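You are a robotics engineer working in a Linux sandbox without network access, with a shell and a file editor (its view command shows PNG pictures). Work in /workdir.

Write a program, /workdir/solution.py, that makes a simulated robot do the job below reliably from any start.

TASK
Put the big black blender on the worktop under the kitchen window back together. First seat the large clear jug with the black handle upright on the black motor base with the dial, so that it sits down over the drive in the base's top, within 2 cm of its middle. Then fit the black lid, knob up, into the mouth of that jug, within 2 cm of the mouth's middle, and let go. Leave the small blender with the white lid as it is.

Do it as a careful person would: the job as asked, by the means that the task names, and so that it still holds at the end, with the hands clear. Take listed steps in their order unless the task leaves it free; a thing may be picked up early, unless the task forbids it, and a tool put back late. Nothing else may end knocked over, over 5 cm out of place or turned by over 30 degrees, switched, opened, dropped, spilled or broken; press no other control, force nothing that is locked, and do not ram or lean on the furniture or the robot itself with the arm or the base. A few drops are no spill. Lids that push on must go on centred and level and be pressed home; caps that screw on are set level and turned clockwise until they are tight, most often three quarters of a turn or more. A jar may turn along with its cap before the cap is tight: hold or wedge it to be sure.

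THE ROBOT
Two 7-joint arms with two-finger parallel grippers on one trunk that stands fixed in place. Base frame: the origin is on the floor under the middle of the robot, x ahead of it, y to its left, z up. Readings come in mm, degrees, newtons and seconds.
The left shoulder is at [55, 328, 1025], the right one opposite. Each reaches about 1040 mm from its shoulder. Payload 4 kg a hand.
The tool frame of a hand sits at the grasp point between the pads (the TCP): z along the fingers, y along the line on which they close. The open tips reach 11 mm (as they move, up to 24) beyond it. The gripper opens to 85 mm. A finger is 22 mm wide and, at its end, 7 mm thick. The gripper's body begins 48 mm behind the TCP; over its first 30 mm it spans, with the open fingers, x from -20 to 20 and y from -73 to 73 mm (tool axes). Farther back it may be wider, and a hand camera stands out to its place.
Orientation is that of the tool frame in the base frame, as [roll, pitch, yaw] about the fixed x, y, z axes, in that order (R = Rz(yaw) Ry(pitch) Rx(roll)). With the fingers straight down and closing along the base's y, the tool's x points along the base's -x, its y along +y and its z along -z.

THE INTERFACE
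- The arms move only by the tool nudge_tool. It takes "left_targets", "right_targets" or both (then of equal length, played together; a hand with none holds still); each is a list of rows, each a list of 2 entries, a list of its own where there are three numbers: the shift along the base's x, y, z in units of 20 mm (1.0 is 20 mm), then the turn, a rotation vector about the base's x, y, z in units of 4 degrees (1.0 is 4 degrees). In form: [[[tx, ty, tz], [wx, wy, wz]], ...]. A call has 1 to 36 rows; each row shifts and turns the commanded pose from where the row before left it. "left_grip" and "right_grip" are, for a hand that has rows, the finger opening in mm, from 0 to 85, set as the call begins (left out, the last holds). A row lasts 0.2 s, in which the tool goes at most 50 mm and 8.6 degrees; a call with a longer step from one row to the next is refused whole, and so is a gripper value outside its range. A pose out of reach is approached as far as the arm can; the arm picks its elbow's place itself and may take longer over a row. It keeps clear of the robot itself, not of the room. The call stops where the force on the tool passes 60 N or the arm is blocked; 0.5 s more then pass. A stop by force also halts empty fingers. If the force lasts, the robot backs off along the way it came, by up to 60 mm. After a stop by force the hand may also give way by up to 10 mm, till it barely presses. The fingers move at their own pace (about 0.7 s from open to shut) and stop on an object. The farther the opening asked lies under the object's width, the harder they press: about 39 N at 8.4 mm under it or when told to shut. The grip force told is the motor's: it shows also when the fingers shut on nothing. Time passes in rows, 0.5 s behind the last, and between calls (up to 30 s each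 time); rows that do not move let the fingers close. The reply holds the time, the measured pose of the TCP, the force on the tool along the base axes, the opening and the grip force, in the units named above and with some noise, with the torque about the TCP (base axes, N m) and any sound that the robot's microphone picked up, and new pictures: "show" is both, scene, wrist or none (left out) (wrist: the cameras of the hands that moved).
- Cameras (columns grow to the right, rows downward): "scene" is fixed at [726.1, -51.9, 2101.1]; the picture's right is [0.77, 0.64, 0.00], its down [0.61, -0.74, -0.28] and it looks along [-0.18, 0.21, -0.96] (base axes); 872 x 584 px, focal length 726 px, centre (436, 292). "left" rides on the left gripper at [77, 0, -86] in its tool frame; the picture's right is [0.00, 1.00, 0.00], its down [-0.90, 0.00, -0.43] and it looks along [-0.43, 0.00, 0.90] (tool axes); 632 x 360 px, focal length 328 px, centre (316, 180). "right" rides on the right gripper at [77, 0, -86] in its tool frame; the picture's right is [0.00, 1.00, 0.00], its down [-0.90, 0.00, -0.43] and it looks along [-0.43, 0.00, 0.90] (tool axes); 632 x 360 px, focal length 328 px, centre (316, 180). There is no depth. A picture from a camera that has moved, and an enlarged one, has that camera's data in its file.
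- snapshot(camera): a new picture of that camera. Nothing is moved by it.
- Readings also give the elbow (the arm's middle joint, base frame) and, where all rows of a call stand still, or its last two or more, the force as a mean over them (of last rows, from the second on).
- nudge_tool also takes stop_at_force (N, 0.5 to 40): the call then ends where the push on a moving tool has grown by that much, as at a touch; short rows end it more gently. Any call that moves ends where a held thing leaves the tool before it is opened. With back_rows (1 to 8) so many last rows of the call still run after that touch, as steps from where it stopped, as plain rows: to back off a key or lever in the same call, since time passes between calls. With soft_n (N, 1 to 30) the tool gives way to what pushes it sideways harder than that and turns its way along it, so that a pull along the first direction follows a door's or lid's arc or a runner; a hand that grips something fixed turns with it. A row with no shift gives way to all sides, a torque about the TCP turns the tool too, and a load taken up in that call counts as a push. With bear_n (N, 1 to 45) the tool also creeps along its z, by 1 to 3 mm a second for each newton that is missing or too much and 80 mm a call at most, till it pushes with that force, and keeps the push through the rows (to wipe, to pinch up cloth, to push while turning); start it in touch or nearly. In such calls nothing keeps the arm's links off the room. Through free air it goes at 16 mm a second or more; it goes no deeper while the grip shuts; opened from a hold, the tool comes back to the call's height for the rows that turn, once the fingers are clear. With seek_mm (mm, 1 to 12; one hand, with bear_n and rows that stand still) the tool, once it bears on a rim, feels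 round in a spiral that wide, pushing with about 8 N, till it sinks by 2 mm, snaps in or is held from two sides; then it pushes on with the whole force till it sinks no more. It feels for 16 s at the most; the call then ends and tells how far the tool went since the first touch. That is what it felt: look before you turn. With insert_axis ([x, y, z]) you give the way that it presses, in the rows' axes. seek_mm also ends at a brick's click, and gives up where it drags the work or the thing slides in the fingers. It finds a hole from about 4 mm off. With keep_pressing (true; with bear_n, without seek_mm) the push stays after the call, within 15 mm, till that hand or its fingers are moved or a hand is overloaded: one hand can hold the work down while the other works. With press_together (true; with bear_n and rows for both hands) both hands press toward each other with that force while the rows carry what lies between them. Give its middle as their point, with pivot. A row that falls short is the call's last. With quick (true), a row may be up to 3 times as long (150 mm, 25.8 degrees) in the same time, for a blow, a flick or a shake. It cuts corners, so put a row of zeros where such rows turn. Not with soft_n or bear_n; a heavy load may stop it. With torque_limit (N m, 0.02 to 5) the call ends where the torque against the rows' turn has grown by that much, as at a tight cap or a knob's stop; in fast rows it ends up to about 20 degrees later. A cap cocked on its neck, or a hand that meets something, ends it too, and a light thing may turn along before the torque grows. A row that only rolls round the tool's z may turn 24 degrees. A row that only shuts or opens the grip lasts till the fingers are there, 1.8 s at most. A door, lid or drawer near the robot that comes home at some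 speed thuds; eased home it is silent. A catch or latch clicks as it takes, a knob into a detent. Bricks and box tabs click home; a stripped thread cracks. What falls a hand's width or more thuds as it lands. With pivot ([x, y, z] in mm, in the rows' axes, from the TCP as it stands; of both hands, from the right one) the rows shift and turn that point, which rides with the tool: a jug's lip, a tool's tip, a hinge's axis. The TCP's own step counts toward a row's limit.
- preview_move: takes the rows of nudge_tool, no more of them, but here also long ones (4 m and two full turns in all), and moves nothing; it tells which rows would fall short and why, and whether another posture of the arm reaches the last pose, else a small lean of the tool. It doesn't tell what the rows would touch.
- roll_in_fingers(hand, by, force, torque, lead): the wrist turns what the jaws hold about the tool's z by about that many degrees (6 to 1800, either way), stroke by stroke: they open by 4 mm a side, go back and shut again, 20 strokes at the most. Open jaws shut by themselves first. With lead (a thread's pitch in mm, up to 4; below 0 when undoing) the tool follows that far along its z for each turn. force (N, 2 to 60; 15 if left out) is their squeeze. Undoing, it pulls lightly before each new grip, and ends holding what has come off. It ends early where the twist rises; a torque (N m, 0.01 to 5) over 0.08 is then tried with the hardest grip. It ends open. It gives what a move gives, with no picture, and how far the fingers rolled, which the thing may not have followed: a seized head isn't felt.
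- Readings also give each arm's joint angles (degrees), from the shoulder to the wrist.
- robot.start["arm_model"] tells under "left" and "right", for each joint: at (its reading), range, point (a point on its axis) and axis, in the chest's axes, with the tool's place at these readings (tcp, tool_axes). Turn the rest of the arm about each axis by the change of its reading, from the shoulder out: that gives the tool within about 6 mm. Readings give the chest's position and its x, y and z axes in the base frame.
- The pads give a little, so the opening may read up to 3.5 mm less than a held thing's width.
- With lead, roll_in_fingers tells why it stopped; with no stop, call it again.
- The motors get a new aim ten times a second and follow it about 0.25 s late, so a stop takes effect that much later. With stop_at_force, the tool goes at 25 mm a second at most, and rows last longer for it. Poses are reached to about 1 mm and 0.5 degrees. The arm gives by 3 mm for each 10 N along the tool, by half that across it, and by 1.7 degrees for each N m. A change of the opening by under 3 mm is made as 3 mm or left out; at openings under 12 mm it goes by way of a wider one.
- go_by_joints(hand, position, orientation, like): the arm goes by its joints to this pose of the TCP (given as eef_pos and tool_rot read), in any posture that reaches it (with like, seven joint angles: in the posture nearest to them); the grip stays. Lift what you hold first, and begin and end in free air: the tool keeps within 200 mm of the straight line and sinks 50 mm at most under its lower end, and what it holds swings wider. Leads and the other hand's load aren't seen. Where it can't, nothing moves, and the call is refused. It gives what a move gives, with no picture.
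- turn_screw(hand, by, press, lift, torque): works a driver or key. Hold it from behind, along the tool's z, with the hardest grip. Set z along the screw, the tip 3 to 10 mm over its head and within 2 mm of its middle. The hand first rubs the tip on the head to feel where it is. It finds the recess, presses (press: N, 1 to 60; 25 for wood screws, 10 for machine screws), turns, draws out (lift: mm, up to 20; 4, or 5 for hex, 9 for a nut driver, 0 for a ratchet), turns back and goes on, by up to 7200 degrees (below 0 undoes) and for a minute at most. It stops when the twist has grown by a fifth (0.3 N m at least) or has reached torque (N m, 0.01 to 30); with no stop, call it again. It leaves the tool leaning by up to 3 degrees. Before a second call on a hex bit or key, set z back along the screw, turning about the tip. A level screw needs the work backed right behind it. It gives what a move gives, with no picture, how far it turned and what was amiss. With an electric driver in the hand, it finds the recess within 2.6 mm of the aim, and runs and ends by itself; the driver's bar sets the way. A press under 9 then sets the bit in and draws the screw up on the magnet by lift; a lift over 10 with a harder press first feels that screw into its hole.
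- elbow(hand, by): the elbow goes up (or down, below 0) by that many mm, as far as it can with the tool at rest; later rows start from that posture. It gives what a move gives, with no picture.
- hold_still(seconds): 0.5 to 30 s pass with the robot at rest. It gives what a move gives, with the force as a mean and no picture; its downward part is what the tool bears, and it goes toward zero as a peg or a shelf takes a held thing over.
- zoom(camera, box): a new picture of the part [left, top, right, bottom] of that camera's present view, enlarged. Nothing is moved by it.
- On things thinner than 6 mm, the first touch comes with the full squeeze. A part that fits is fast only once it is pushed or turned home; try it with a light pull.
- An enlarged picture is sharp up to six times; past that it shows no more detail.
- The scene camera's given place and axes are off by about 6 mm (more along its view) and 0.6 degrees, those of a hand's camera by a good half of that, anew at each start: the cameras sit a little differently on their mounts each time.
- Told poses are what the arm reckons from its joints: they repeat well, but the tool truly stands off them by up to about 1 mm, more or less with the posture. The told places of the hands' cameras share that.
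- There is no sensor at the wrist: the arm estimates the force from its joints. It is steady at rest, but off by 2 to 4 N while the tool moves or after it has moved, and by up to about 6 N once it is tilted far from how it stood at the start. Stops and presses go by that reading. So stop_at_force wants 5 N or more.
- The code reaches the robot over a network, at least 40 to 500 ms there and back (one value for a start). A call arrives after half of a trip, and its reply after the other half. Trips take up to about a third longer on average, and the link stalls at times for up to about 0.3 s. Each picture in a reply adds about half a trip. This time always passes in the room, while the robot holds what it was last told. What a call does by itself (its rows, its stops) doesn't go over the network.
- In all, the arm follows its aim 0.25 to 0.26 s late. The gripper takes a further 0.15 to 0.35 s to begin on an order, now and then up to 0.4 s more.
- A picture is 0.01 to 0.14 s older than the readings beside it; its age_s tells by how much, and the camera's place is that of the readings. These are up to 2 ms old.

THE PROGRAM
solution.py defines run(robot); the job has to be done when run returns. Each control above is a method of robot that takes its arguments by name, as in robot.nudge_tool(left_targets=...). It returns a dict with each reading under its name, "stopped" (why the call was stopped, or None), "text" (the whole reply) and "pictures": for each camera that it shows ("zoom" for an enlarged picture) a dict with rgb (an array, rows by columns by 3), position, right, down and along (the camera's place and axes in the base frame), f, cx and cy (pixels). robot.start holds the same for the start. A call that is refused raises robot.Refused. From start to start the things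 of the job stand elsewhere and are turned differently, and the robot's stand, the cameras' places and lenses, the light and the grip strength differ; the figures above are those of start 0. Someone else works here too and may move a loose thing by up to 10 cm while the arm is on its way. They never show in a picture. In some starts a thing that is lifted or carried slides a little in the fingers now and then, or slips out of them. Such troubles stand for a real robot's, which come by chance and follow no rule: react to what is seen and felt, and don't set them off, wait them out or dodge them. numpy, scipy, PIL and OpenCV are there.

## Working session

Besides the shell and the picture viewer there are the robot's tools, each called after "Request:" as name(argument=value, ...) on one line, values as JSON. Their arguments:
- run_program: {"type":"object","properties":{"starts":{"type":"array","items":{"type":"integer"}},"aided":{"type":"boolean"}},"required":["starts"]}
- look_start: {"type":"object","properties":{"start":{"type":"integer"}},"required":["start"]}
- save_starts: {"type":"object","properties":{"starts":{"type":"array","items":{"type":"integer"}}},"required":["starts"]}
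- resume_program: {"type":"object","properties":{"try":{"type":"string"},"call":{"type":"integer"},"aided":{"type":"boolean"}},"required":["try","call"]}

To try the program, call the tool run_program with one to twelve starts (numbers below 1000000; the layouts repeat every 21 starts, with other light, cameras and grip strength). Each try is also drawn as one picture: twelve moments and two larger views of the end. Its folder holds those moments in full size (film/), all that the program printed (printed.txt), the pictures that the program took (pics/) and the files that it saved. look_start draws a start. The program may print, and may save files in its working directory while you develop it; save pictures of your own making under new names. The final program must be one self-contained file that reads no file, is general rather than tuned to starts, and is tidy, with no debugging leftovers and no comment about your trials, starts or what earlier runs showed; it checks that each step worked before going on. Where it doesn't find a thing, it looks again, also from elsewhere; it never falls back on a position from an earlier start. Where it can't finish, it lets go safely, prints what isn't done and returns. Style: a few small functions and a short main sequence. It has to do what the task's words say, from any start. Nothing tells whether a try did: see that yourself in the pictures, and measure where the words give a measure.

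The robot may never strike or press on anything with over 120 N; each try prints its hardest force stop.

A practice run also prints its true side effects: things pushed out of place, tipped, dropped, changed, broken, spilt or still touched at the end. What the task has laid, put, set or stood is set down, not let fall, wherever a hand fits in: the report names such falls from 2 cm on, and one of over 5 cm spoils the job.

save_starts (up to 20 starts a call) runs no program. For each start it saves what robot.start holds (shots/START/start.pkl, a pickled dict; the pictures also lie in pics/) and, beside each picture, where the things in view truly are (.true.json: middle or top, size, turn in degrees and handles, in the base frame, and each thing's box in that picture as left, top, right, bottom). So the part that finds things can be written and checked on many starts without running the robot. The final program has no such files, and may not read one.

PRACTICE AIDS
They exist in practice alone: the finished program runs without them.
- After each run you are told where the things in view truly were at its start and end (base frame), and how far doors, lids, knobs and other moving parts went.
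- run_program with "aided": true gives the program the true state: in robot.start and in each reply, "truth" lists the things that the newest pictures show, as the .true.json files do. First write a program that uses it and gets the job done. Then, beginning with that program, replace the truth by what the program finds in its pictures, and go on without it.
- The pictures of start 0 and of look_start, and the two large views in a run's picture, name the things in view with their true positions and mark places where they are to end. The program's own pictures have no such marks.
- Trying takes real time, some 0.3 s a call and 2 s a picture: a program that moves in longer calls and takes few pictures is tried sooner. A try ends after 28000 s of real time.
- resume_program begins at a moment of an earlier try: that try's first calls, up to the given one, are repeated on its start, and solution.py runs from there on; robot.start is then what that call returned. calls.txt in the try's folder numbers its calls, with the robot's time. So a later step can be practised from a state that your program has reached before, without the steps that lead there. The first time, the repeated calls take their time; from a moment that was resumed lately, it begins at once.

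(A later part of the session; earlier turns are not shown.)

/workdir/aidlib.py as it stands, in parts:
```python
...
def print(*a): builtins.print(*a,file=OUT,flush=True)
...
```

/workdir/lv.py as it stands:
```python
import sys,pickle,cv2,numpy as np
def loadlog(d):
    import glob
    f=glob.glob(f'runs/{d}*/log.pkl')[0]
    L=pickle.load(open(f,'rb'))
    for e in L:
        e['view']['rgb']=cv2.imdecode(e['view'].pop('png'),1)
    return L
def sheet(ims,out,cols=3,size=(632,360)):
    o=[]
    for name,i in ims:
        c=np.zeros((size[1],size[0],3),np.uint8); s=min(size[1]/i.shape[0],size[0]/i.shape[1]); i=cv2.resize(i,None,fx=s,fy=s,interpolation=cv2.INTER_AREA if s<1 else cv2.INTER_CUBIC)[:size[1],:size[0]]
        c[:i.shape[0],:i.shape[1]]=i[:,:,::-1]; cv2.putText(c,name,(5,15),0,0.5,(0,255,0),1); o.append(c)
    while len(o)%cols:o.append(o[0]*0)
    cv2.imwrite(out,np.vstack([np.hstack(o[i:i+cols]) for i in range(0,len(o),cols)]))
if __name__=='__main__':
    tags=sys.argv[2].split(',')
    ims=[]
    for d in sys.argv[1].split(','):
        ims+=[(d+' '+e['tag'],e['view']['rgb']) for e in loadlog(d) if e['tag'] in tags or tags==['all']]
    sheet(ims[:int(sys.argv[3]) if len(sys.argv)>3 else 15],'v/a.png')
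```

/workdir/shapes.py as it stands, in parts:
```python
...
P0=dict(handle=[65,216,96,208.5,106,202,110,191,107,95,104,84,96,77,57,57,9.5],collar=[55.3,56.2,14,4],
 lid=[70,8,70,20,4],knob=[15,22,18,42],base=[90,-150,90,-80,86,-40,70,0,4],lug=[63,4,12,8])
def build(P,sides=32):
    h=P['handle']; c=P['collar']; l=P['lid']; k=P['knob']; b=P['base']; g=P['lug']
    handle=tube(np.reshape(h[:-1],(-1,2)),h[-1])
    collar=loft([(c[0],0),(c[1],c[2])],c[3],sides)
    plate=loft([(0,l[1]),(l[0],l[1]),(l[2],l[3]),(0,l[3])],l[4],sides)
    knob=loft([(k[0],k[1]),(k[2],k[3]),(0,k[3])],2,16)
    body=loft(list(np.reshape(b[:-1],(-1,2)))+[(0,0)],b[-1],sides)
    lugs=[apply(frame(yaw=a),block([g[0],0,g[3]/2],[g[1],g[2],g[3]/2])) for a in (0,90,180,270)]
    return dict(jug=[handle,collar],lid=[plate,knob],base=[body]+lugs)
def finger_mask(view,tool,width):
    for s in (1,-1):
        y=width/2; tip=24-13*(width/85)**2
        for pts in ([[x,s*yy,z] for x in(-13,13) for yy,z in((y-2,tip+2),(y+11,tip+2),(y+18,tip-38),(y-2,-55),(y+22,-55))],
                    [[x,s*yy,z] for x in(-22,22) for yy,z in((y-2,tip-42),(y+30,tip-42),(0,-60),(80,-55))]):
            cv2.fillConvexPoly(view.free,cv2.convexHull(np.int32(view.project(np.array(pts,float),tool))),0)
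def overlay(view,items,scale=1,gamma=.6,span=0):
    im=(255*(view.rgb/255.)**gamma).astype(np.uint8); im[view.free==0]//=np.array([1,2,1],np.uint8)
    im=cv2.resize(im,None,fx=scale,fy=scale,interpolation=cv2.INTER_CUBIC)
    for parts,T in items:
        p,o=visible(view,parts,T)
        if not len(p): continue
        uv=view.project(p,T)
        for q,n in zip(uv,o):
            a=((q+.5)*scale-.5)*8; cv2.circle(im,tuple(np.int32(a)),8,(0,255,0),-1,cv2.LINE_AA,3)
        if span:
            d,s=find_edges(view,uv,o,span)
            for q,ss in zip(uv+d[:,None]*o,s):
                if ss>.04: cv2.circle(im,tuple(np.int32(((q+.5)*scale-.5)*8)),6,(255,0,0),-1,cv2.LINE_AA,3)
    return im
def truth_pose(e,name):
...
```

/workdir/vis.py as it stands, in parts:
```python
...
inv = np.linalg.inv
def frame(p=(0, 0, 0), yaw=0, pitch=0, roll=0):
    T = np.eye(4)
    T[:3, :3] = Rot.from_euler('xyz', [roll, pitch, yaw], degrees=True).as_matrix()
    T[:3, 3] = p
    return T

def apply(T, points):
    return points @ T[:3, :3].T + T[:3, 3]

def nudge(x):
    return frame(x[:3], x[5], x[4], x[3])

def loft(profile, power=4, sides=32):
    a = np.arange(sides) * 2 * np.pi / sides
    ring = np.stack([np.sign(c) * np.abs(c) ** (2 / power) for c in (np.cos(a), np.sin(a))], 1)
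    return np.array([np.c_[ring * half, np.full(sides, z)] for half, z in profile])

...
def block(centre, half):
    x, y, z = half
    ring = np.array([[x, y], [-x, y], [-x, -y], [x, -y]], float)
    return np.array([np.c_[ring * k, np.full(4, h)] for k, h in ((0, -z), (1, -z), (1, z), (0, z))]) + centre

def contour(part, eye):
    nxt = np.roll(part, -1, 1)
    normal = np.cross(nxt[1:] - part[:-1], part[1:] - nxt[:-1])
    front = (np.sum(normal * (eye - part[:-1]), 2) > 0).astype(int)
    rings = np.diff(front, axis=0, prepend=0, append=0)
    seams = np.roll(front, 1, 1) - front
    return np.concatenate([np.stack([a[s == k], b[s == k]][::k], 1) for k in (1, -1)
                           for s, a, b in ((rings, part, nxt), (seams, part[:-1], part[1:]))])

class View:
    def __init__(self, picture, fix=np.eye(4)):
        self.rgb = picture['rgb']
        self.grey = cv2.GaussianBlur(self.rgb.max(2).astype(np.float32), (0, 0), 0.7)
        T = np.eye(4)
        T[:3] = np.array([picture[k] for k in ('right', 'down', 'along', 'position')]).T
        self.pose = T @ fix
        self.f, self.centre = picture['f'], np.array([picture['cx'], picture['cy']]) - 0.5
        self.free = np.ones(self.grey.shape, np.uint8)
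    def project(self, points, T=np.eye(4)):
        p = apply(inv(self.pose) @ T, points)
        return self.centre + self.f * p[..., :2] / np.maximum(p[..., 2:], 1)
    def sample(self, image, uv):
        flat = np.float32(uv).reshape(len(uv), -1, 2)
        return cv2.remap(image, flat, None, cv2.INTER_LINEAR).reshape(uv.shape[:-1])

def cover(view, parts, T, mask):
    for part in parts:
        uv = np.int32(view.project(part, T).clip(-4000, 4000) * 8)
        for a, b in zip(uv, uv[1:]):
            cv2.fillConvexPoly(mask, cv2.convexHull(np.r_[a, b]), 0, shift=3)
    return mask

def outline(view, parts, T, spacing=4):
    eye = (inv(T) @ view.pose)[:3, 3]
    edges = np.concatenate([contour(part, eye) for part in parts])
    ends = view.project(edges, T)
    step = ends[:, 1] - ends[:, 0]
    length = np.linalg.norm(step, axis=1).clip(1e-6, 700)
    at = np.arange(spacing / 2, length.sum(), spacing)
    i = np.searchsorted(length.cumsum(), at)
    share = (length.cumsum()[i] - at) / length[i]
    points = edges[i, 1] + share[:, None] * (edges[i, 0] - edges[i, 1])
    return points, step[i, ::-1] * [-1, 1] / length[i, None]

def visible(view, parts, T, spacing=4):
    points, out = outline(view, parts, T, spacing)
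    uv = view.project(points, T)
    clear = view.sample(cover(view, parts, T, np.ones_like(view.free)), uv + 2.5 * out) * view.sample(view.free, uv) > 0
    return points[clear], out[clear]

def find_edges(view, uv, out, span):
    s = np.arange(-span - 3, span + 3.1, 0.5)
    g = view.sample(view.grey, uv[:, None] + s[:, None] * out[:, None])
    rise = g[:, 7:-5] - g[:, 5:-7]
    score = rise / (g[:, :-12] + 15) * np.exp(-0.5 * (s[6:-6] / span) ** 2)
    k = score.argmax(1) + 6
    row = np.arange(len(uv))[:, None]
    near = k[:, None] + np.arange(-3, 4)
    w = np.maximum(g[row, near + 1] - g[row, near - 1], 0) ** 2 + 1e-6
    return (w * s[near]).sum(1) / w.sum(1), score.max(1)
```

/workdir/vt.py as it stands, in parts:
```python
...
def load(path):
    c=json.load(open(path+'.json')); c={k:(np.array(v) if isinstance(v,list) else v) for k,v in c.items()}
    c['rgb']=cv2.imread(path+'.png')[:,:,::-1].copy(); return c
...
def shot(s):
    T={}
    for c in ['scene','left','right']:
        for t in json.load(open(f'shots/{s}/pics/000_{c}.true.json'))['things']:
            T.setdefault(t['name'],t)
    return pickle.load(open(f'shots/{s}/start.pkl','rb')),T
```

View /workdir/v/a.png

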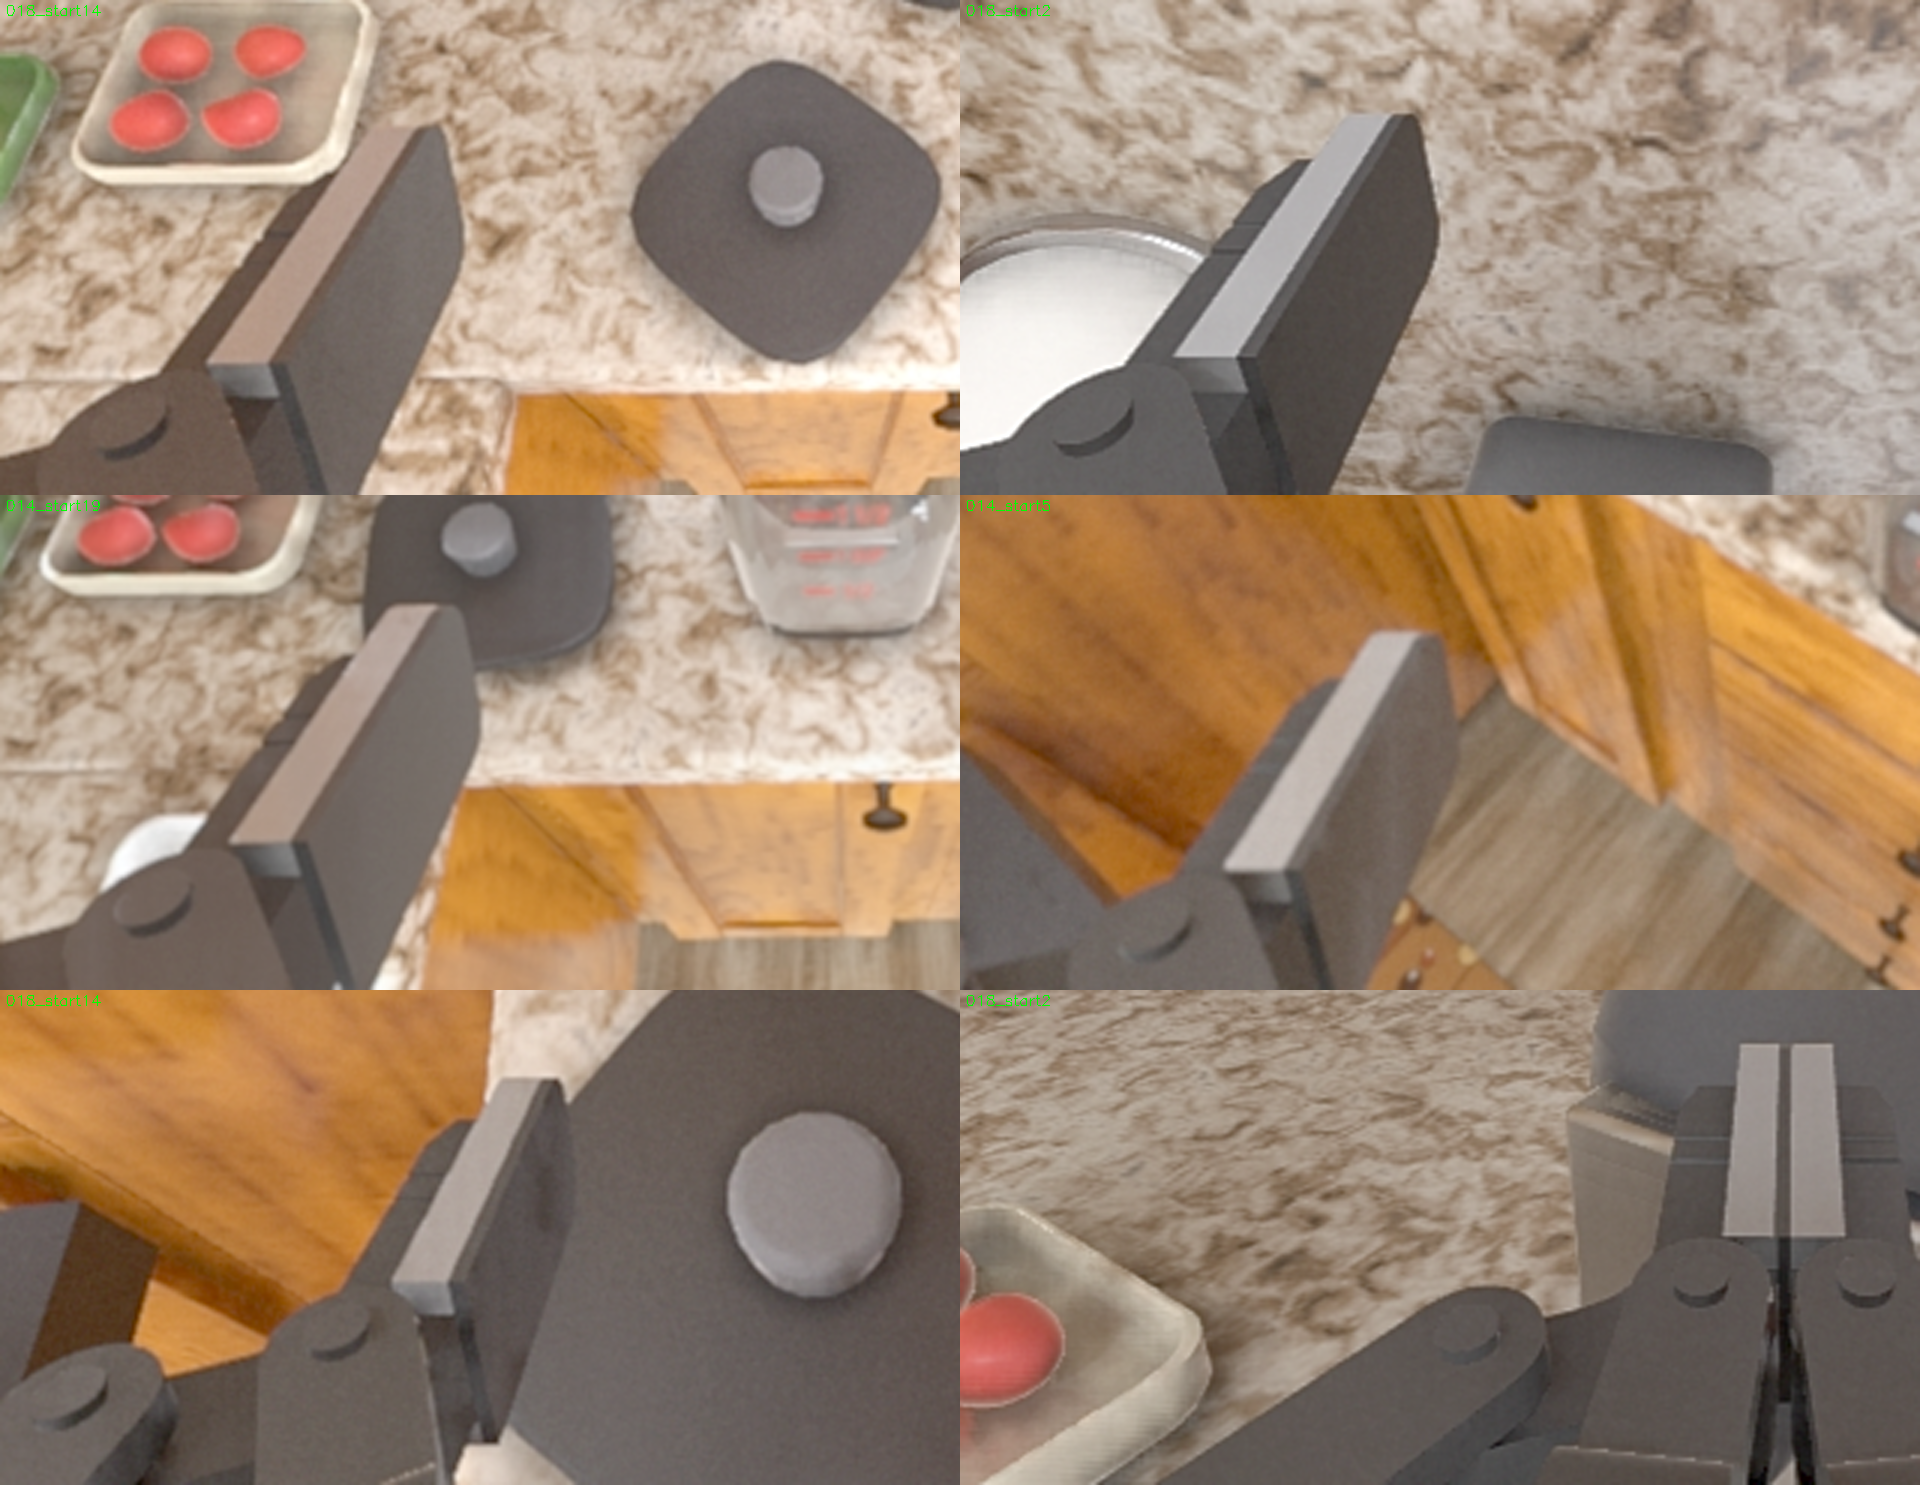

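```bash
cd /workdir && python3 - <<'E'
s=open('vis.py').read()
s=s[:s.index('def cover(')]+'''def outline(view, parts, T, spacing=4):
    eye = (inv(T) @ view.pose)[:3, 3]
    edges = np.concatenate([contour(part, eye) for part in parts])
    ends = view.project(edges, T)
    step = ends[:, 1] - ends[:, 0]
    length = np.linalg.norm(step, axis=1).clip(1e-6, 700)
    at = np.linspace(0, length.sum(), int(length.sum() / spacing) + 3)[1:-1]
    i = np.searchsorted(length.cumsum(), at)
    share = (length.cumsum()[i] - at) / length[i]
    points = edges[i, 1] + share[:, None] * (edges[i, 0] - edges[i, 1])
    return points, step[i, ::-1] * [-1, 1] / length[i, None]

def visible(view, parts, T, spacing=4):
    points, out = outline(view, parts, T, spacing)
    clear = view.sample(view.free, view.project(points, T)) > 0
    return points[clear], out[clear]

def contrast(view, parts, T, shifts, sign=1, gap=2.5, spacing=6):
    points, out = outline(view, parts, T, spacing)
    uv = view.project(apply(T, points) + shifts[:, None])
    light, dark = (view.sample(view.grey, uv + k * gap * out) for k in (sign, -sign))
    return (((light - dark) / (light + dark + 10)).clip(-0.1, 0.3) * view.sample(view.free, uv)).mean(1)

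def grid(*axes):
    return np.stack(np.meshgrid(*axes, indexing='ij'), -1).reshape(-1, len(axes))

def find_edges(view, uv, out, span):
    s = np.arange(-span - 3, span + 3.1, 0.5)
    g = view.sample(view.grey, uv[:, None] + s[:, None] * out[:, None])
    score = (g[:, 8:-4] - g[:, 4:-8]) / (g[:, :-12] + 15) * np.exp(-0.5 * (s[6:-6] / span) ** 2)
    near = score.argmax(1)[:, None] + np.arange(3, 10)
    rise = np.take_along_axis(g, near + 1, 1) - np.take_along_axis(g, near - 1, 1)
    weight = rise.clip(1e-3) ** 2
    return (weight * s[near]).sum(1) / weight.sum(1), score.max(1)

def fit(view, parts, T, sigma, sign=1, spans=(8, 5, 3, 2, 2)):
    x, prior = np.zeros(6), np.diag(1 / np.square(sigma))
    for span in spans:
        pose = T @ nudge(x)
        points, out = visible(view, parts, pose)
        if len(points) < 15:
            return pose, 0
        uv, out = view.project(points, pose), sign * out
        miss, strength = find_edges(view, uv, out, span)
        J = np.stack([np.sum((view.project(points, T @ nudge(x + e)) - uv) * out, 1) for e in np.eye(6) / 100], 1) * 100
        dx = np.zeros(6)
        for scale in np.array([1, 0.6, 0.4, 0.3]) * span:
            weight = (strength / 0.25).clip(0, 1) / (1 + ((miss - J @ dx) / scale) ** 2) ** 2
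            dx = np.linalg.solve(J.T * weight @ J + prior, J.T * weight @ miss - prior @ x)
        x += dx
    return T @ nudge(x), np.mean((np.abs(miss - J @ dx) < 1) & (strength > 0.06))
'''
s=s.replace("self.free = np.ones(self.grey.shape, np.uint8)","self.free = np.pad(np.ones(np.subtract(self.grey.shape, 8), np.uint8), 4)")
s=s.replace("[np.stack([a[s == k], b[s == k]][::k], 1) for k in (1, -1)\n","[np.stack([a[s == k], b[s == k]][::k], 1) for k in (1, -1)\n")
open('vis.py','w').write(s)
s=open('shapes.py').read()
s=s.replace("lug=[63,4,12,8])","lug=[63,4,12,8],strip=[11,43.7,50,-26.5,11])")
s=s.replace("    return dict(jug=","    x,y0,y1,z0,z1=P['strip']; strips=[apply(frame([x,k*(y0+y1)/2,(z0+z1)/2],pitch=90),block([0,0,-1],[(z1-z0)/2,(y1-y0)/2,1])[2:]) for k in (1,-1)]\n    return dict(strip=strips,jug=")
s=s[:s.index('def finger_mask')]+'''def finger_mask(view,tool,width):
    y,tip=width/2,24-13*(width/85)**2
    for s in (1,-1):
        for pts in ([[x,s*yy,z] for x in(-12,12) for yy,z in((y-1,tip+1),(y+10,tip+1),(y+18,tip-38),(y-1,-55))],
                    [[x,s*yy,z] for x in(-20,20) for yy,z in((y+2,tip-45),(y+38,tip-51),(0,-62),(y/2+55,-62))]):
            cv2.fillConvexPoly(view.free,cv2.convexHull(np.int32(view.project(np.array(pts,float),tool))),0)
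MOUNT=np.eye(4); MOUNT[:3]=np.array([[0,1,0],[-.9026,0,-.4305],[-.4305,0,.9026],[77,0,-86]]).T
def calibrate(pic,tool,strips):
    v=View(pic); S=grid(*[np.arange(-9,9.1,1)]*3)
    c=contrast(v,strips,tool,S@tool[:3,:3].T,-1,3,8); T=tool@frame(S[c.argmax()])
    T,sup=fit(v,[apply(inv(v.pose)@tool,p) for p in strips],frame((T-tool)[:3,3])@v.pose,[3,3,3,.4,.4,.4],-1,(4,3,2,2))
    return inv(T)@v.pose,sup,c.max()
def six(T): return np.r_[T[:3,3],Rot.from_matrix(T[:3,:3]).as_euler('xyz',degrees=True)]
'''+s[s.index('def overlay'):]
open('shapes.py','w').write(s)
E
cat > t4.py <<'E'
from lv import *
from shapes import *
from vt import shot
np.set_printoptions(precision=2,suppress=True,linewidth=200)
M=build(P0); ims=[]; X=[]
for s in range(40):
    st,_=shot(s)
    for h in ('left','right'):
        tool=frame(st[h+'_eef_pos'],*st[h+'_tool_rot'][::-1]); pic=st['pictures'][h]
        F,sup,c=calibrate(pic,tool,M['strip']); X.append(np.r_[six(F),sup,c])
        if s<3:
            v=View(pic,F); finger_mask(v,tool,85); fr=v.free.copy(); v.free[:]=1
            im=overlay(v,[(M['strip'],tool)],2); im[cv2.resize(fr,None,fx=2,fy=2)==0]//=np.array([1,1,2],np.uint8)
            ims.append((str(s),im[400:]))
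X=np.array(X); print(X[:12]); print(X.mean(0),X.std(0),X.min(0),X.max(0),sep='\n'); print(np.sort(X[:,6])[:10]); print(inv(tool)@View(pic).pose)
sheet(ims[:4],'v/a.png',1,(1264,320))
E
time python3 t4.py
```

```text
[[-1.93 -2.13  0.25  0.02 -0.03 -0.1   0.49  0.24]
 [ 2.22 -1.17  0.21 -0.02 -0.16 -0.51  0.46  0.22]
 [-1.63  1.48  8.91 -0.09  0.22  0.05  0.64  0.23]
 [ 0.9  -3.92  2.28  0.09  0.12  0.16  0.45  0.22]
 [ 0.32 -0.86 -7.49  0.06 -0.14 -0.22  0.47  0.24]
 [ 0.43  0.77  3.66 -0.02 -0.18 -0.22  0.43  0.21]
 [-2.32 -2.68  0.11 -0.09  0.13  0.05  0.48  0.24]
 [-0.86  0.11 -1.98 -0.12 -0.04 -0.16  0.49  0.22]
 [ 0.86  0.96  6.03 -0.02  0.06 -0.03  0.46  0.23]
 [-0.42 -0.08  5.29  0.12  0.25  0.14  0.45  0.21]
 [-1.86 -1.56  0.57 -0.14 -0.09 -0.17  0.42  0.23]
 [-0.28 -3.02 -2.5   0.03 -0.03 -0.14  0.45  0.22]]
[-0.23 -0.49 -0.06  0.    0.02 -0.    0.47  0.23]
[2.12 2.17 4.75 0.07 0.1  0.18 0.04 0.01]
[ -5.15  -5.17 -11.09  -0.15  -0.18  -0.51   0.41   0.2 ]
[4.89 3.6  9.65 0.16 0.28 0.45 0.65 0.28]
[0.41 0.41 0.42 0.42 0.43 0.43 0.43 0.43 0.44 0.44]
[[  0.    -0.9   -0.43  76.8 ]
 [  1.     0.     0.    -0.63]
 [ -0.    -0.43   0.9  -86.47]
 [  0.     0.     0.     1.  ]]
real	0m4.649s
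user	0m4.195s
sys	0m0.802s
```

View /workdir/v/a.png

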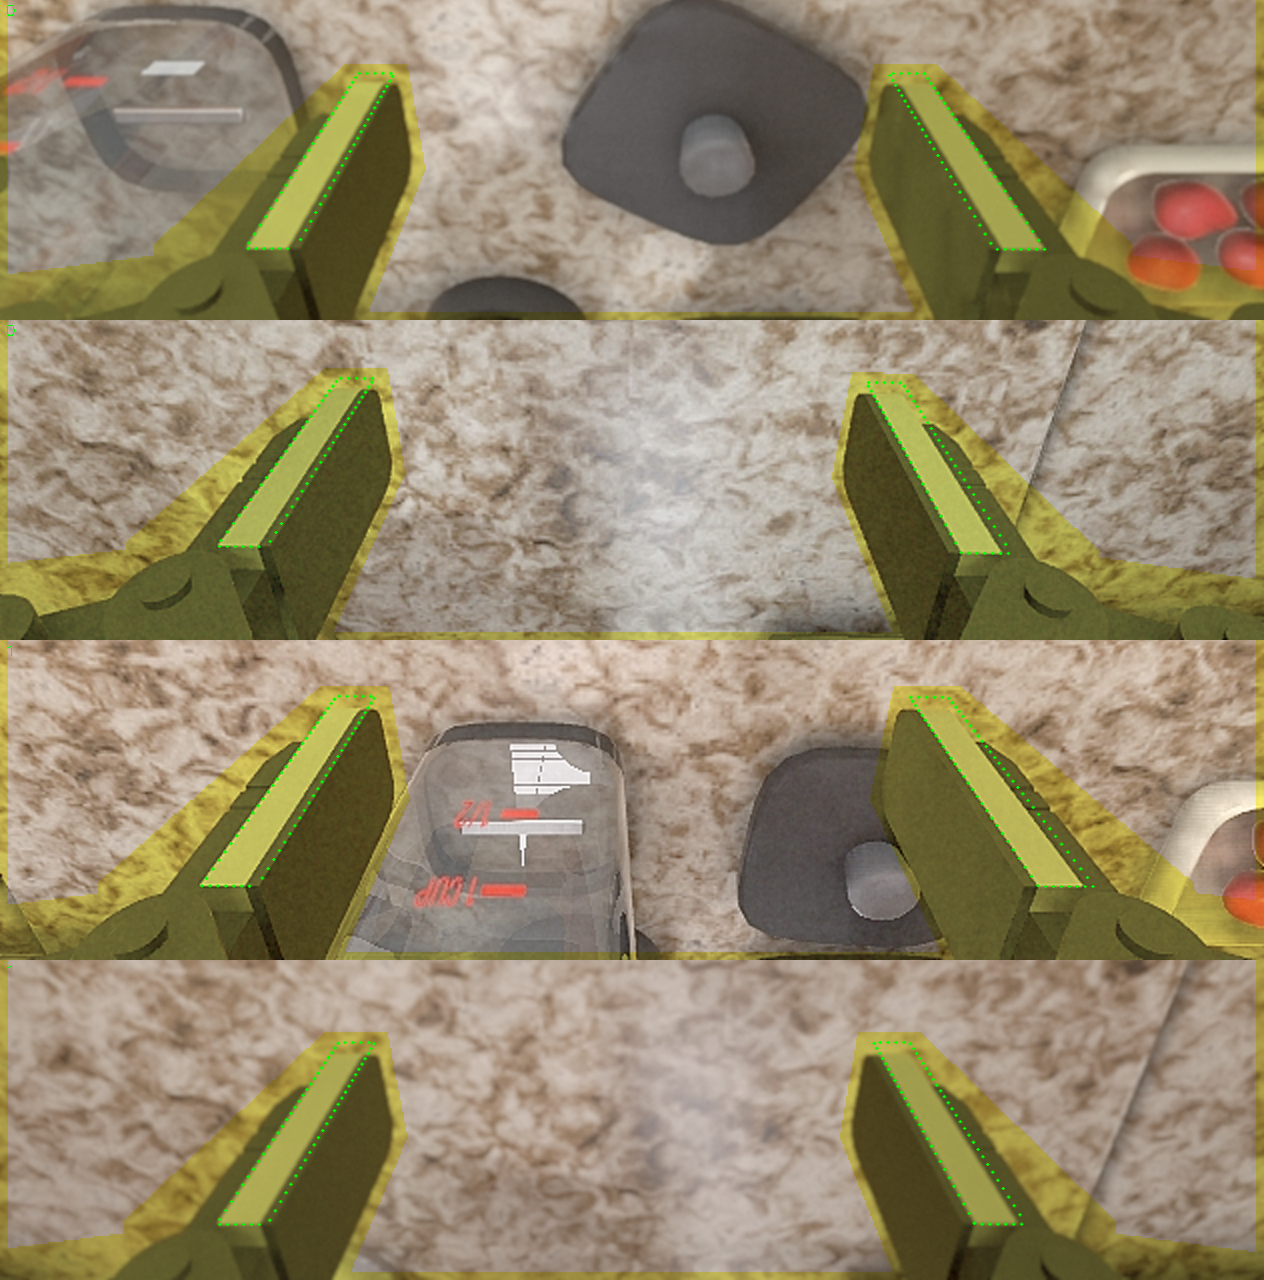

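```bash
cd /workdir && cat > ba.py <<'E'
import sys,json,copy
from lv import *
from shapes import *
import scipy.sparse as sp, scipy.sparse.linalg as sl
np.set_printoptions(precision=2,suppress=True,linewidth=200)
STATIC={'jug':('top','jugfar','jugpre','jugnear','free','freezoom','seat0','seat1','seat2','beside','hover','hoverzoom'),'lid':('top','top2','lidover','lidpre','lidnear','lidback','lidfree'),'base':('top','high','top2','beside'),'strip':('start','top')}
def outline_ids(view,parts,T,spacing=4):
    eye=(inv(T)@view.pose)[:3,3]; E=[]; o=0
    for part in parts:
        ids=o+np.arange(part.shape[0]*part.shape[1]).reshape(part.shape[:2]); o+=ids.size
        nxt=np.roll(part,-1,1); idn=np.roll(ids,-1,1)
        normal=np.cross(nxt[1:]-part[:-1],part[1:]-nxt[:-1]); front=(np.sum(normal*(eye-part[:-1]),2)>0).astype(int)
        rings=np.diff(front,axis=0,prepend=0,append=0); seams=np.roll(front,1,1)-front
        E+=[np.stack([a[s==k],b[s==k]][::k],1) for k in(1,-1) for s,a,b in((rings,ids,idn),(seams,ids[:-1],ids[1:]))]
    E=np.concatenate(E); V=verts(parts); ends=view.project(V[E],T); step=ends[:,1]-ends[:,0]; length=np.linalg.norm(step,axis=1).clip(1e-6,700)
    at=np.linspace(0,length.sum(),int(length.sum()/spacing)+3)[1:-1]; i=np.searchsorted(length.cumsum(),at); sh=((length.cumsum()[i]-at)/length[i])[:,None]
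    return E[i],sh,step[i,::-1]*[-1,1]/length[i,None]
def verts(parts): return np.concatenate([p.reshape(-1,3) for p in parts])
def pts(V,E,sh): return V[E[:,1]]+sh*(V[E[:,0]]-V[E[:,1]])
def run(runs,P,sides=32,iters=(6,4,3,3,2,2,2),fixed=(),fsig=1e-5):
    obs=[]; cams={}; M=build(P,sides); states={}
    for d in runs:
        L=loadlog(d); tops={e['cam']:e for e in L if e['tag']=='top'}
        for h,e in tops.items():
            F,_,_=calibrate(e['view'],e['tool'],M['strip']); cams[d,h]=np.r_[six(F),0]
        for e in L:
            if (d,e['cam']) not in cams or e['tool'] is None: continue
            for n in STATIC:
                if e['tag'] not in STATIC[n]: continue
                if n=='jug' and e['tag'] in('free','freezoom','beside','hover','hoverzoom') and (e['cam']=='left' or d<'014'): continue
                if n=='jug' and d<'018' and e['tag'] in('beside','hover','hoverzoom'): continue
                if n=='base' and e['tag'] in('high','beside') and (e['cam']=='left' or d<'018'): continue
                if n=='lid' and e['known']['blender lid']['tilt']>0: continue
                if n=='strip': T=e['tool']
                else:
                    try: T=truth_pose(e,n)
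                    except KeyError: continue
                key=(d,n,e['cam'] if n=='strip' else '',tuple(np.round(T[:3].ravel(),2)))
                held=n=='jug' and e['tag'] in('beside','hover','hoverzoom')
                states.setdefault(key,[np.zeros(6),np.array([1e-3]*6 if n=='strip' else [3,3,3,1,1,1] if held else [.5,.5,.3,.05,.05,.3])])
                v=View(e['view'])
                if n!='strip': finger_mask(View2(v,nudge(cams[d,e['cam']][:6])),e['tool'],e['width'])
                obs.append((d,e['cam'],n,e['tag'],v,v.pose.copy(),v.f,T,key))
    names=[(k,i) for k in P for i in range(len(P[k]))]; P={k:np.array(v,float) for k,v in P.items()}; Pi=copy.deepcopy(P)
    ci={k:len(names)+7*i for i,k in enumerate(cams)}; si={k:len(names)+7*len(cams)+6*i for i,k in enumerate(states)}; N=len(names)+7*len(cams)+6*len(states)
    for span in iters:
        M=build(P,sides); V={n:verts(M[n]) for n in M}; dV={n:[] for n in M}
        for j,(k,i) in enumerate(names):
            Q=copy.deepcopy(P); Q[k][i]+=.01; M2=build(Q,sides)
            for n in M:
                dd=verts(M2[n])
                if np.abs(dd-V[n]).max()>0: dV[n].append((j,dd))
        H=np.zeros((N,N)); g=np.zeros(N); stat={}
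        for d,h,n,tag,v,pose0,f0,T,key in obs:
            c=cams[d,h]; s=states[key][0]
            def pr(p,c=c,s=s): v.pose=pose0@nudge(c[:6]); v.f=f0*(1+c[6]/100); return v.project(p,T@nudge(s))
            pr(np.zeros((1,3))); E,sh,out=outline_ids(v,M[n],T@nudge(s)); p=pts(V[n],E,sh); uv=pr(p)
            ok=(v.sample(v.free,uv)>0)&(apply(inv(v.pose)@T,p)[:,2]>30)
            if ok.sum()<15: continue
            E,sh,out,p,uv=E[ok],sh[ok],out[ok]*(-1 if n=='strip' else 1),p[ok],uv[ok]
            zf=f0/327.5; miss,st=find_edges(v,uv,out,int(span*min(zf,2)))
            cols=[j for j,_ in dV[n]]+list(range(ci[d,h],ci[d,h]+7))+list(range(si[key],si[key]+6))
            J=[pr(pts(dd,E,sh)) for _,dd in dV[n]]+[pr(p,c=c+e) for e in np.eye(7)/100]+[pr(p,s=s+e) for e in np.eye(6)/100]
            J=np.stack([np.sum((j-uv)*out,1)*100 for j in J],1); w=(st/.25).clip(0,1)/(1+(miss/(span*.5*zf))**2)**2/zf**2
            H[np.ix_(cols,cols)]+=J.T*w@J; g[cols]+=J.T*w@miss; stat.setdefault((n,tag),[]).append(np.mean((np.abs(miss)<.7*zf)&(st>.06)))
        for j,(k,i) in enumerate(names):
            w=1e6 if (k,i) in fixed else 1/25; H[j,j]+=w; g[j]-=w*(P[k][i]-Pi[k][i])
        for k,j in ci.items():
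            w=1/np.array([2.2,2.2,5,.3,.3,.3,fsig])**2; H[range(j,j+7),range(j,j+7)]+=w; g[j:j+7]-=w*cams[k]
        for k,j in si.items():
            w=1/states[k][1]**2; H[range(j,j+6),range(j,j+6)]+=w; g[j:j+6]-=w*states[k][0]
        dx=np.linalg.solve(H,g)
        for j,(k,i) in enumerate(names): P[k][i]+=dx[j]
        for k,j in ci.items(): cams[k]=cams[k]+dx[j:j+7]
        for k,j in si.items(): states[k][0]=states[k][0]+dx[j:j+6]
    print({k:round(float(np.mean(v)),2) for k,v in stat.items()})
    return P,cams,obs,states
def View2(v,F):
    w=copy.copy(v); w.pose=v.pose@F; return w
RUNS=['013_start3','014_start11','014_start19','014_start2','014_start5','018_start14','018_start2']
if __name__=='__main__':
    P=dict(P0,strip=[11,44.2,49.6,-26.3,9])
    P,cams,obs,states=run(RUNS,P,fixed=[('strip',0)],fsig=float(sys.argv[1]))
    for k in P: print(k,P[k])
    for k in cams: print(k,cams[k])
    pickle.dump((P,cams),open('ba.pkl','wb'))
E
time python3 ba.py 1.5
```

```text
{('jug', 'top'): 0.76, ('lid', 'top'): 0.66, ('base', 'top'): 0.47, ('strip', 'top'): 0.9, ('jug', 'jugfar'): 0.63, ('jug', 'jugpre'): 0.67, ('jug', 'seat1'): 0.53, ('jug', 'seat2'): 0.49, ('lid', 'top2'): 0.72, ('base', 'top2'): 0.38, ('lid', 'lidpre'): 0.52, ('lid', 'lidfree'): 0.41, ('lid', 'lidback'): 0.54, ('jug', 'free'): 0.63, ('jug', 'jugnear'): 0.69, ('base', 'high'): 0.64, ('jug', 'beside'): 0.92, ('base', 'beside'): 0.62, ('jug', 'hover'): 0.87, ('jug', 'hoverzoom'): 0.89, ('jug', 'freezoom'): 0.65, ('jug', 'seat0'): 0.73, ('lid', 'lidover'): 0.63, ('lid', 'lidnear'): 0.59}
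handle [ 66.14 216.43 100.34 208.97 107.56 202.42 109.56 194.57 104.24  87.88 102.86  84.36  99.26  79.59  58.25  58.33   9.25]
collar [55.18 56.18 15.84  3.7 ]
lid [69.46  6.76 69.7  16.59  3.76]
knob [15.25 21.06 18.11 46.14]
base [  86.58 -156.83   87.9   -67.66   80.86  -40.56   69.9     0.11    4.24]
lug [64.04  5.16 11.05  6.15]
strip [ 11.    44.28  49.46 -26.44   8.09]
('013_start3', 'left') [-2.03 -3.58  1.38 -0.34  0.29 -0.04 -0.16]
('013_start3', 'right') [-2.66  1.99 -2.06 -0.39  0.24 -0.22  0.02]
('014_start11', 'left') [-0.46  2.7   1.85 -0.41 -0.15  0.08  0.03]
('014_start11', 'right') [ 0.63  1.78  4.41  0.3  -0.03 -0.16 -0.21]
('014_start19', 'left') [ 1.56  1.29 -1.14 -0.27 -0.06  0.77  0.07]
('014_start19', 'right') [ 1.02 -4.35 -1.75 -0.14  0.21  0.01 -0.19]
('014_start2', 'left') [-0.77 -0.8  -6.1   0.15 -0.12 -0.18 -0.12]
('014_start2', 'right') [ 1.56  1.32  3.8  -0.19 -0.3  -0.17 -0.08]
('014_start5', 'left') [-1.45 -0.66  1.28 -0.43 -0.24 -0.13  0.14]
('014_start5', 'right') [-0.63 -2.91 -2.29  0.01 -0.11 -0.03 -0.07]
('018_start14', 'left') [ 1.91 -0.39 -0.88  0.01  0.5   0.43  0.34]
('018_start14', 'right') [-0.1   3.84  7.63  0.01  0.08 -0.29 -0.22]
('018_start2', 'left') [-0.89 -1.02 -6.15  0.12 -0.11 -0.17 -0.18]
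('018_start2', 'right') [ 1.23  1.16  3.85 -0.3  -0.25 -0.14 -0.49]
real	0m7.853s
user	0m7.430s
sys	0m0.546s
```

```bash
cd /workdir && cat > t5.py <<'E'
from lv import *
from shapes import *
P,cams=pickle.load(open('ba.pkl','rb')); M=build(P)
def get(d,t,c,k=0):
    e=[e for e in loadlog(d) if e['tag']==t and e['cam']==c][k]; return e,View(e['view'],nudge(cams[d,c][:6]))
def rectify(v,T,half=85,res=.2,gamma=.5):
    a=np.arange(-half,half,res); G=grid(a,a,[0])[:,[1,0,2]].reshape(len(a),len(a),3)
    im=cv2.remap(v.rgb,np.float32(v.project(G,T)),None,cv2.INTER_CUBIC); im=(255*(im/255.)**gamma).astype(np.uint8)
    return im,lambda p:tuple(np.int32(((np.array(p[:2])+half)/res)*8))
if __name__=='__main__':
    ims=[]
    for d,t in [('018_start2','lidover'),('018_start2','lidnear'),('014_start5','lidpre'),('018_start14','lidover')]:
        e,v=get(d,t,'left'); im,q=rectify(v,truth_pose(e,'lid')@frame([0,0,17]))
        for p in M['lid'][0][2]: cv2.circle(im,q(p),16,(0,255,0),-1,cv2.LINE_AA,3)
        ims.append((d+t,im))
    sheet(ims,'v/a.png',2,(850,850))
E
python3 t5.py
```

```text
(no output)
```

View /workdir/v/a.png

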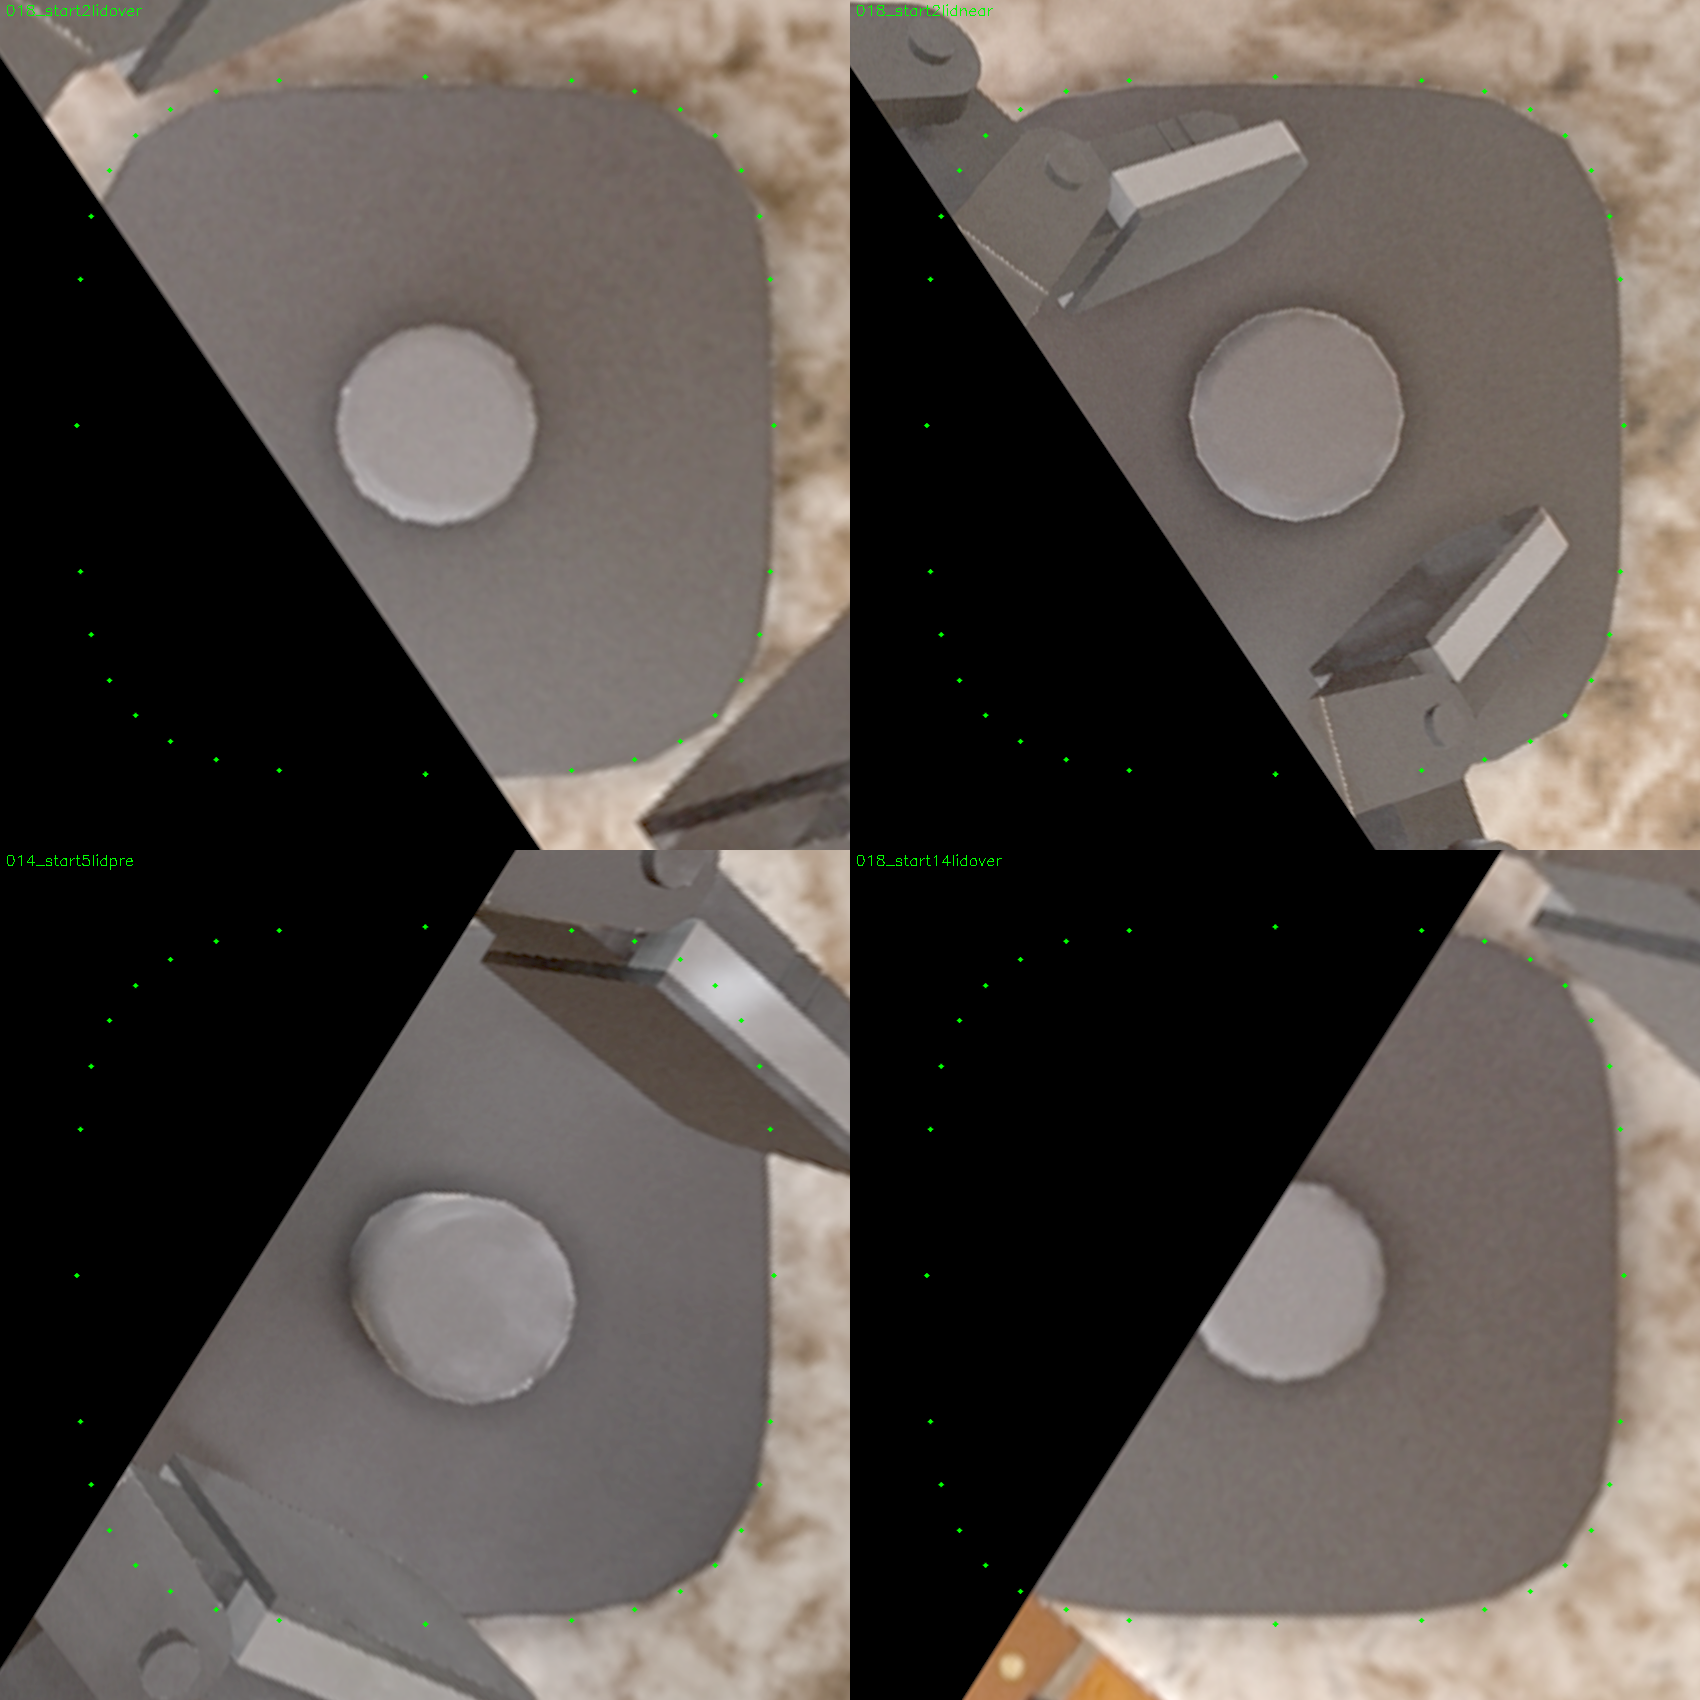

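```bash
cd /workdir && python3 - <<'E'
s=open('vis.py').read()
s=s.replace("ring = np.stack([np.sign(c) * np.abs(c) ** (2 / power) for c in (np.cos(a), np.sin(a))], 1)","ring = np.c_[np.cos(a), np.sin(a)]\n    ring /= np.linalg.norm(ring, power, axis=1)[:, None]")
open('vis.py','w').write(s)
s=open('shapes.py').read()
s=s.replace("lid=[plate,knob]","lid=[plate]").replace("strip=[11,43.7,50,-26.5,11]","strip=[11,44.3,49.5,-26.4,8.2]")
s=s.replace("base=[90,-150,90,-80,86,-40,70,0,4]","base=[88,-150,88,-90,86,-60,80,-35,70,0,4]").replace("lid=[70,8,70,20,4]","lid=[69,8,69,18,4]")
open('shapes.py','w').write(s)
s=open('ba.py').read()
s=s.replace("P=dict(P0,strip=[11,44.2,49.6,-26.3,9])","P=dict(P0)")
open('ba.py','w').write(s)
E
python3 ba.py 1e-4 | head -9
cat > t6.py <<'E'
from t5 import *
ims=[]
for d,t,c,box in [('018_start2','high','right',(220,100,520,330)),('018_start14','high','right',(220,100,520,330)),('018_start14','freezoom','right',None),('018_start2','hoverzoom','right',None),('018_start2','top','left',(150,50,380,230)),('018_start14','jugpre','left',(270,40,600,260))]:
    e,v=get(d,t,c); finger_mask(v,e['tool'],e['width']); sc=3 if box else 1.5
    im=overlay(v,[(M[n],truth_pose(e,n)) for n in('jug','base')],sc,.5)
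    if box: im=im[box[1]*3:box[3]*3,box[0]*3:box[2]*3]
    ims.append((d+t,im))
sheet(ims,'v/a.png',2,(950,640))
E
python3 t6.py
```

```text
{('jug', 'top'): 0.74, ('lid', 'top'): 0.84, ('base', 'top'): 0.49, ('strip', 'top'): 0.89, ('jug', 'jugfar'): 0.61, ('jug', 'jugpre'): 0.66, ('jug', 'seat1'): 0.53, ('jug', 'seat2'): 0.49, ('lid', 'top2'): 0.92, ('base', 'top2'): 0.47, ('lid', 'lidpre'): 0.99, ('lid', 'lidfree'): 0.59, ('lid', 'lidback'): 0.72, ('jug', 'free'): 0.64, ('jug', 'jugnear'): 0.67, ('base', 'high'): 0.65, ('jug', 'beside'): 0.92, ('base', 'beside'): 0.64, ('jug', 'hover'): 0.89, ('jug', 'hoverzoom'): 0.87, ('jug', 'freezoom'): 0.66, ('jug', 'seat0'): 0.73, ('lid', 'lidover'): 0.91, ('lid', 'lidnear'): 0.99}
handle [ 66.21 216.44 100.33 208.98 107.39 202.61 109.58 194.67 104.19  88.18 102.88  84.57  99.21  79.61  58.35  58.43   9.25]
collar [54.96 55.98 15.82  3.86]
lid [69.28  6.7  69.54 16.52  3.96]
knob [15. 22. 18. 42.]
base [  86.24 -156.77   82.86  -90.96   80.45  -60.16   79.14  -36.82   69.18    0.22    4.77]
lug [64.05  5.21 11.05  6.08]
strip [ 11.    44.27  49.45 -26.48   8.02]
('013_start3', 'left') [-2.04 -3.55  1.15 -0.35  0.3  -0.03 -0.  ]
```

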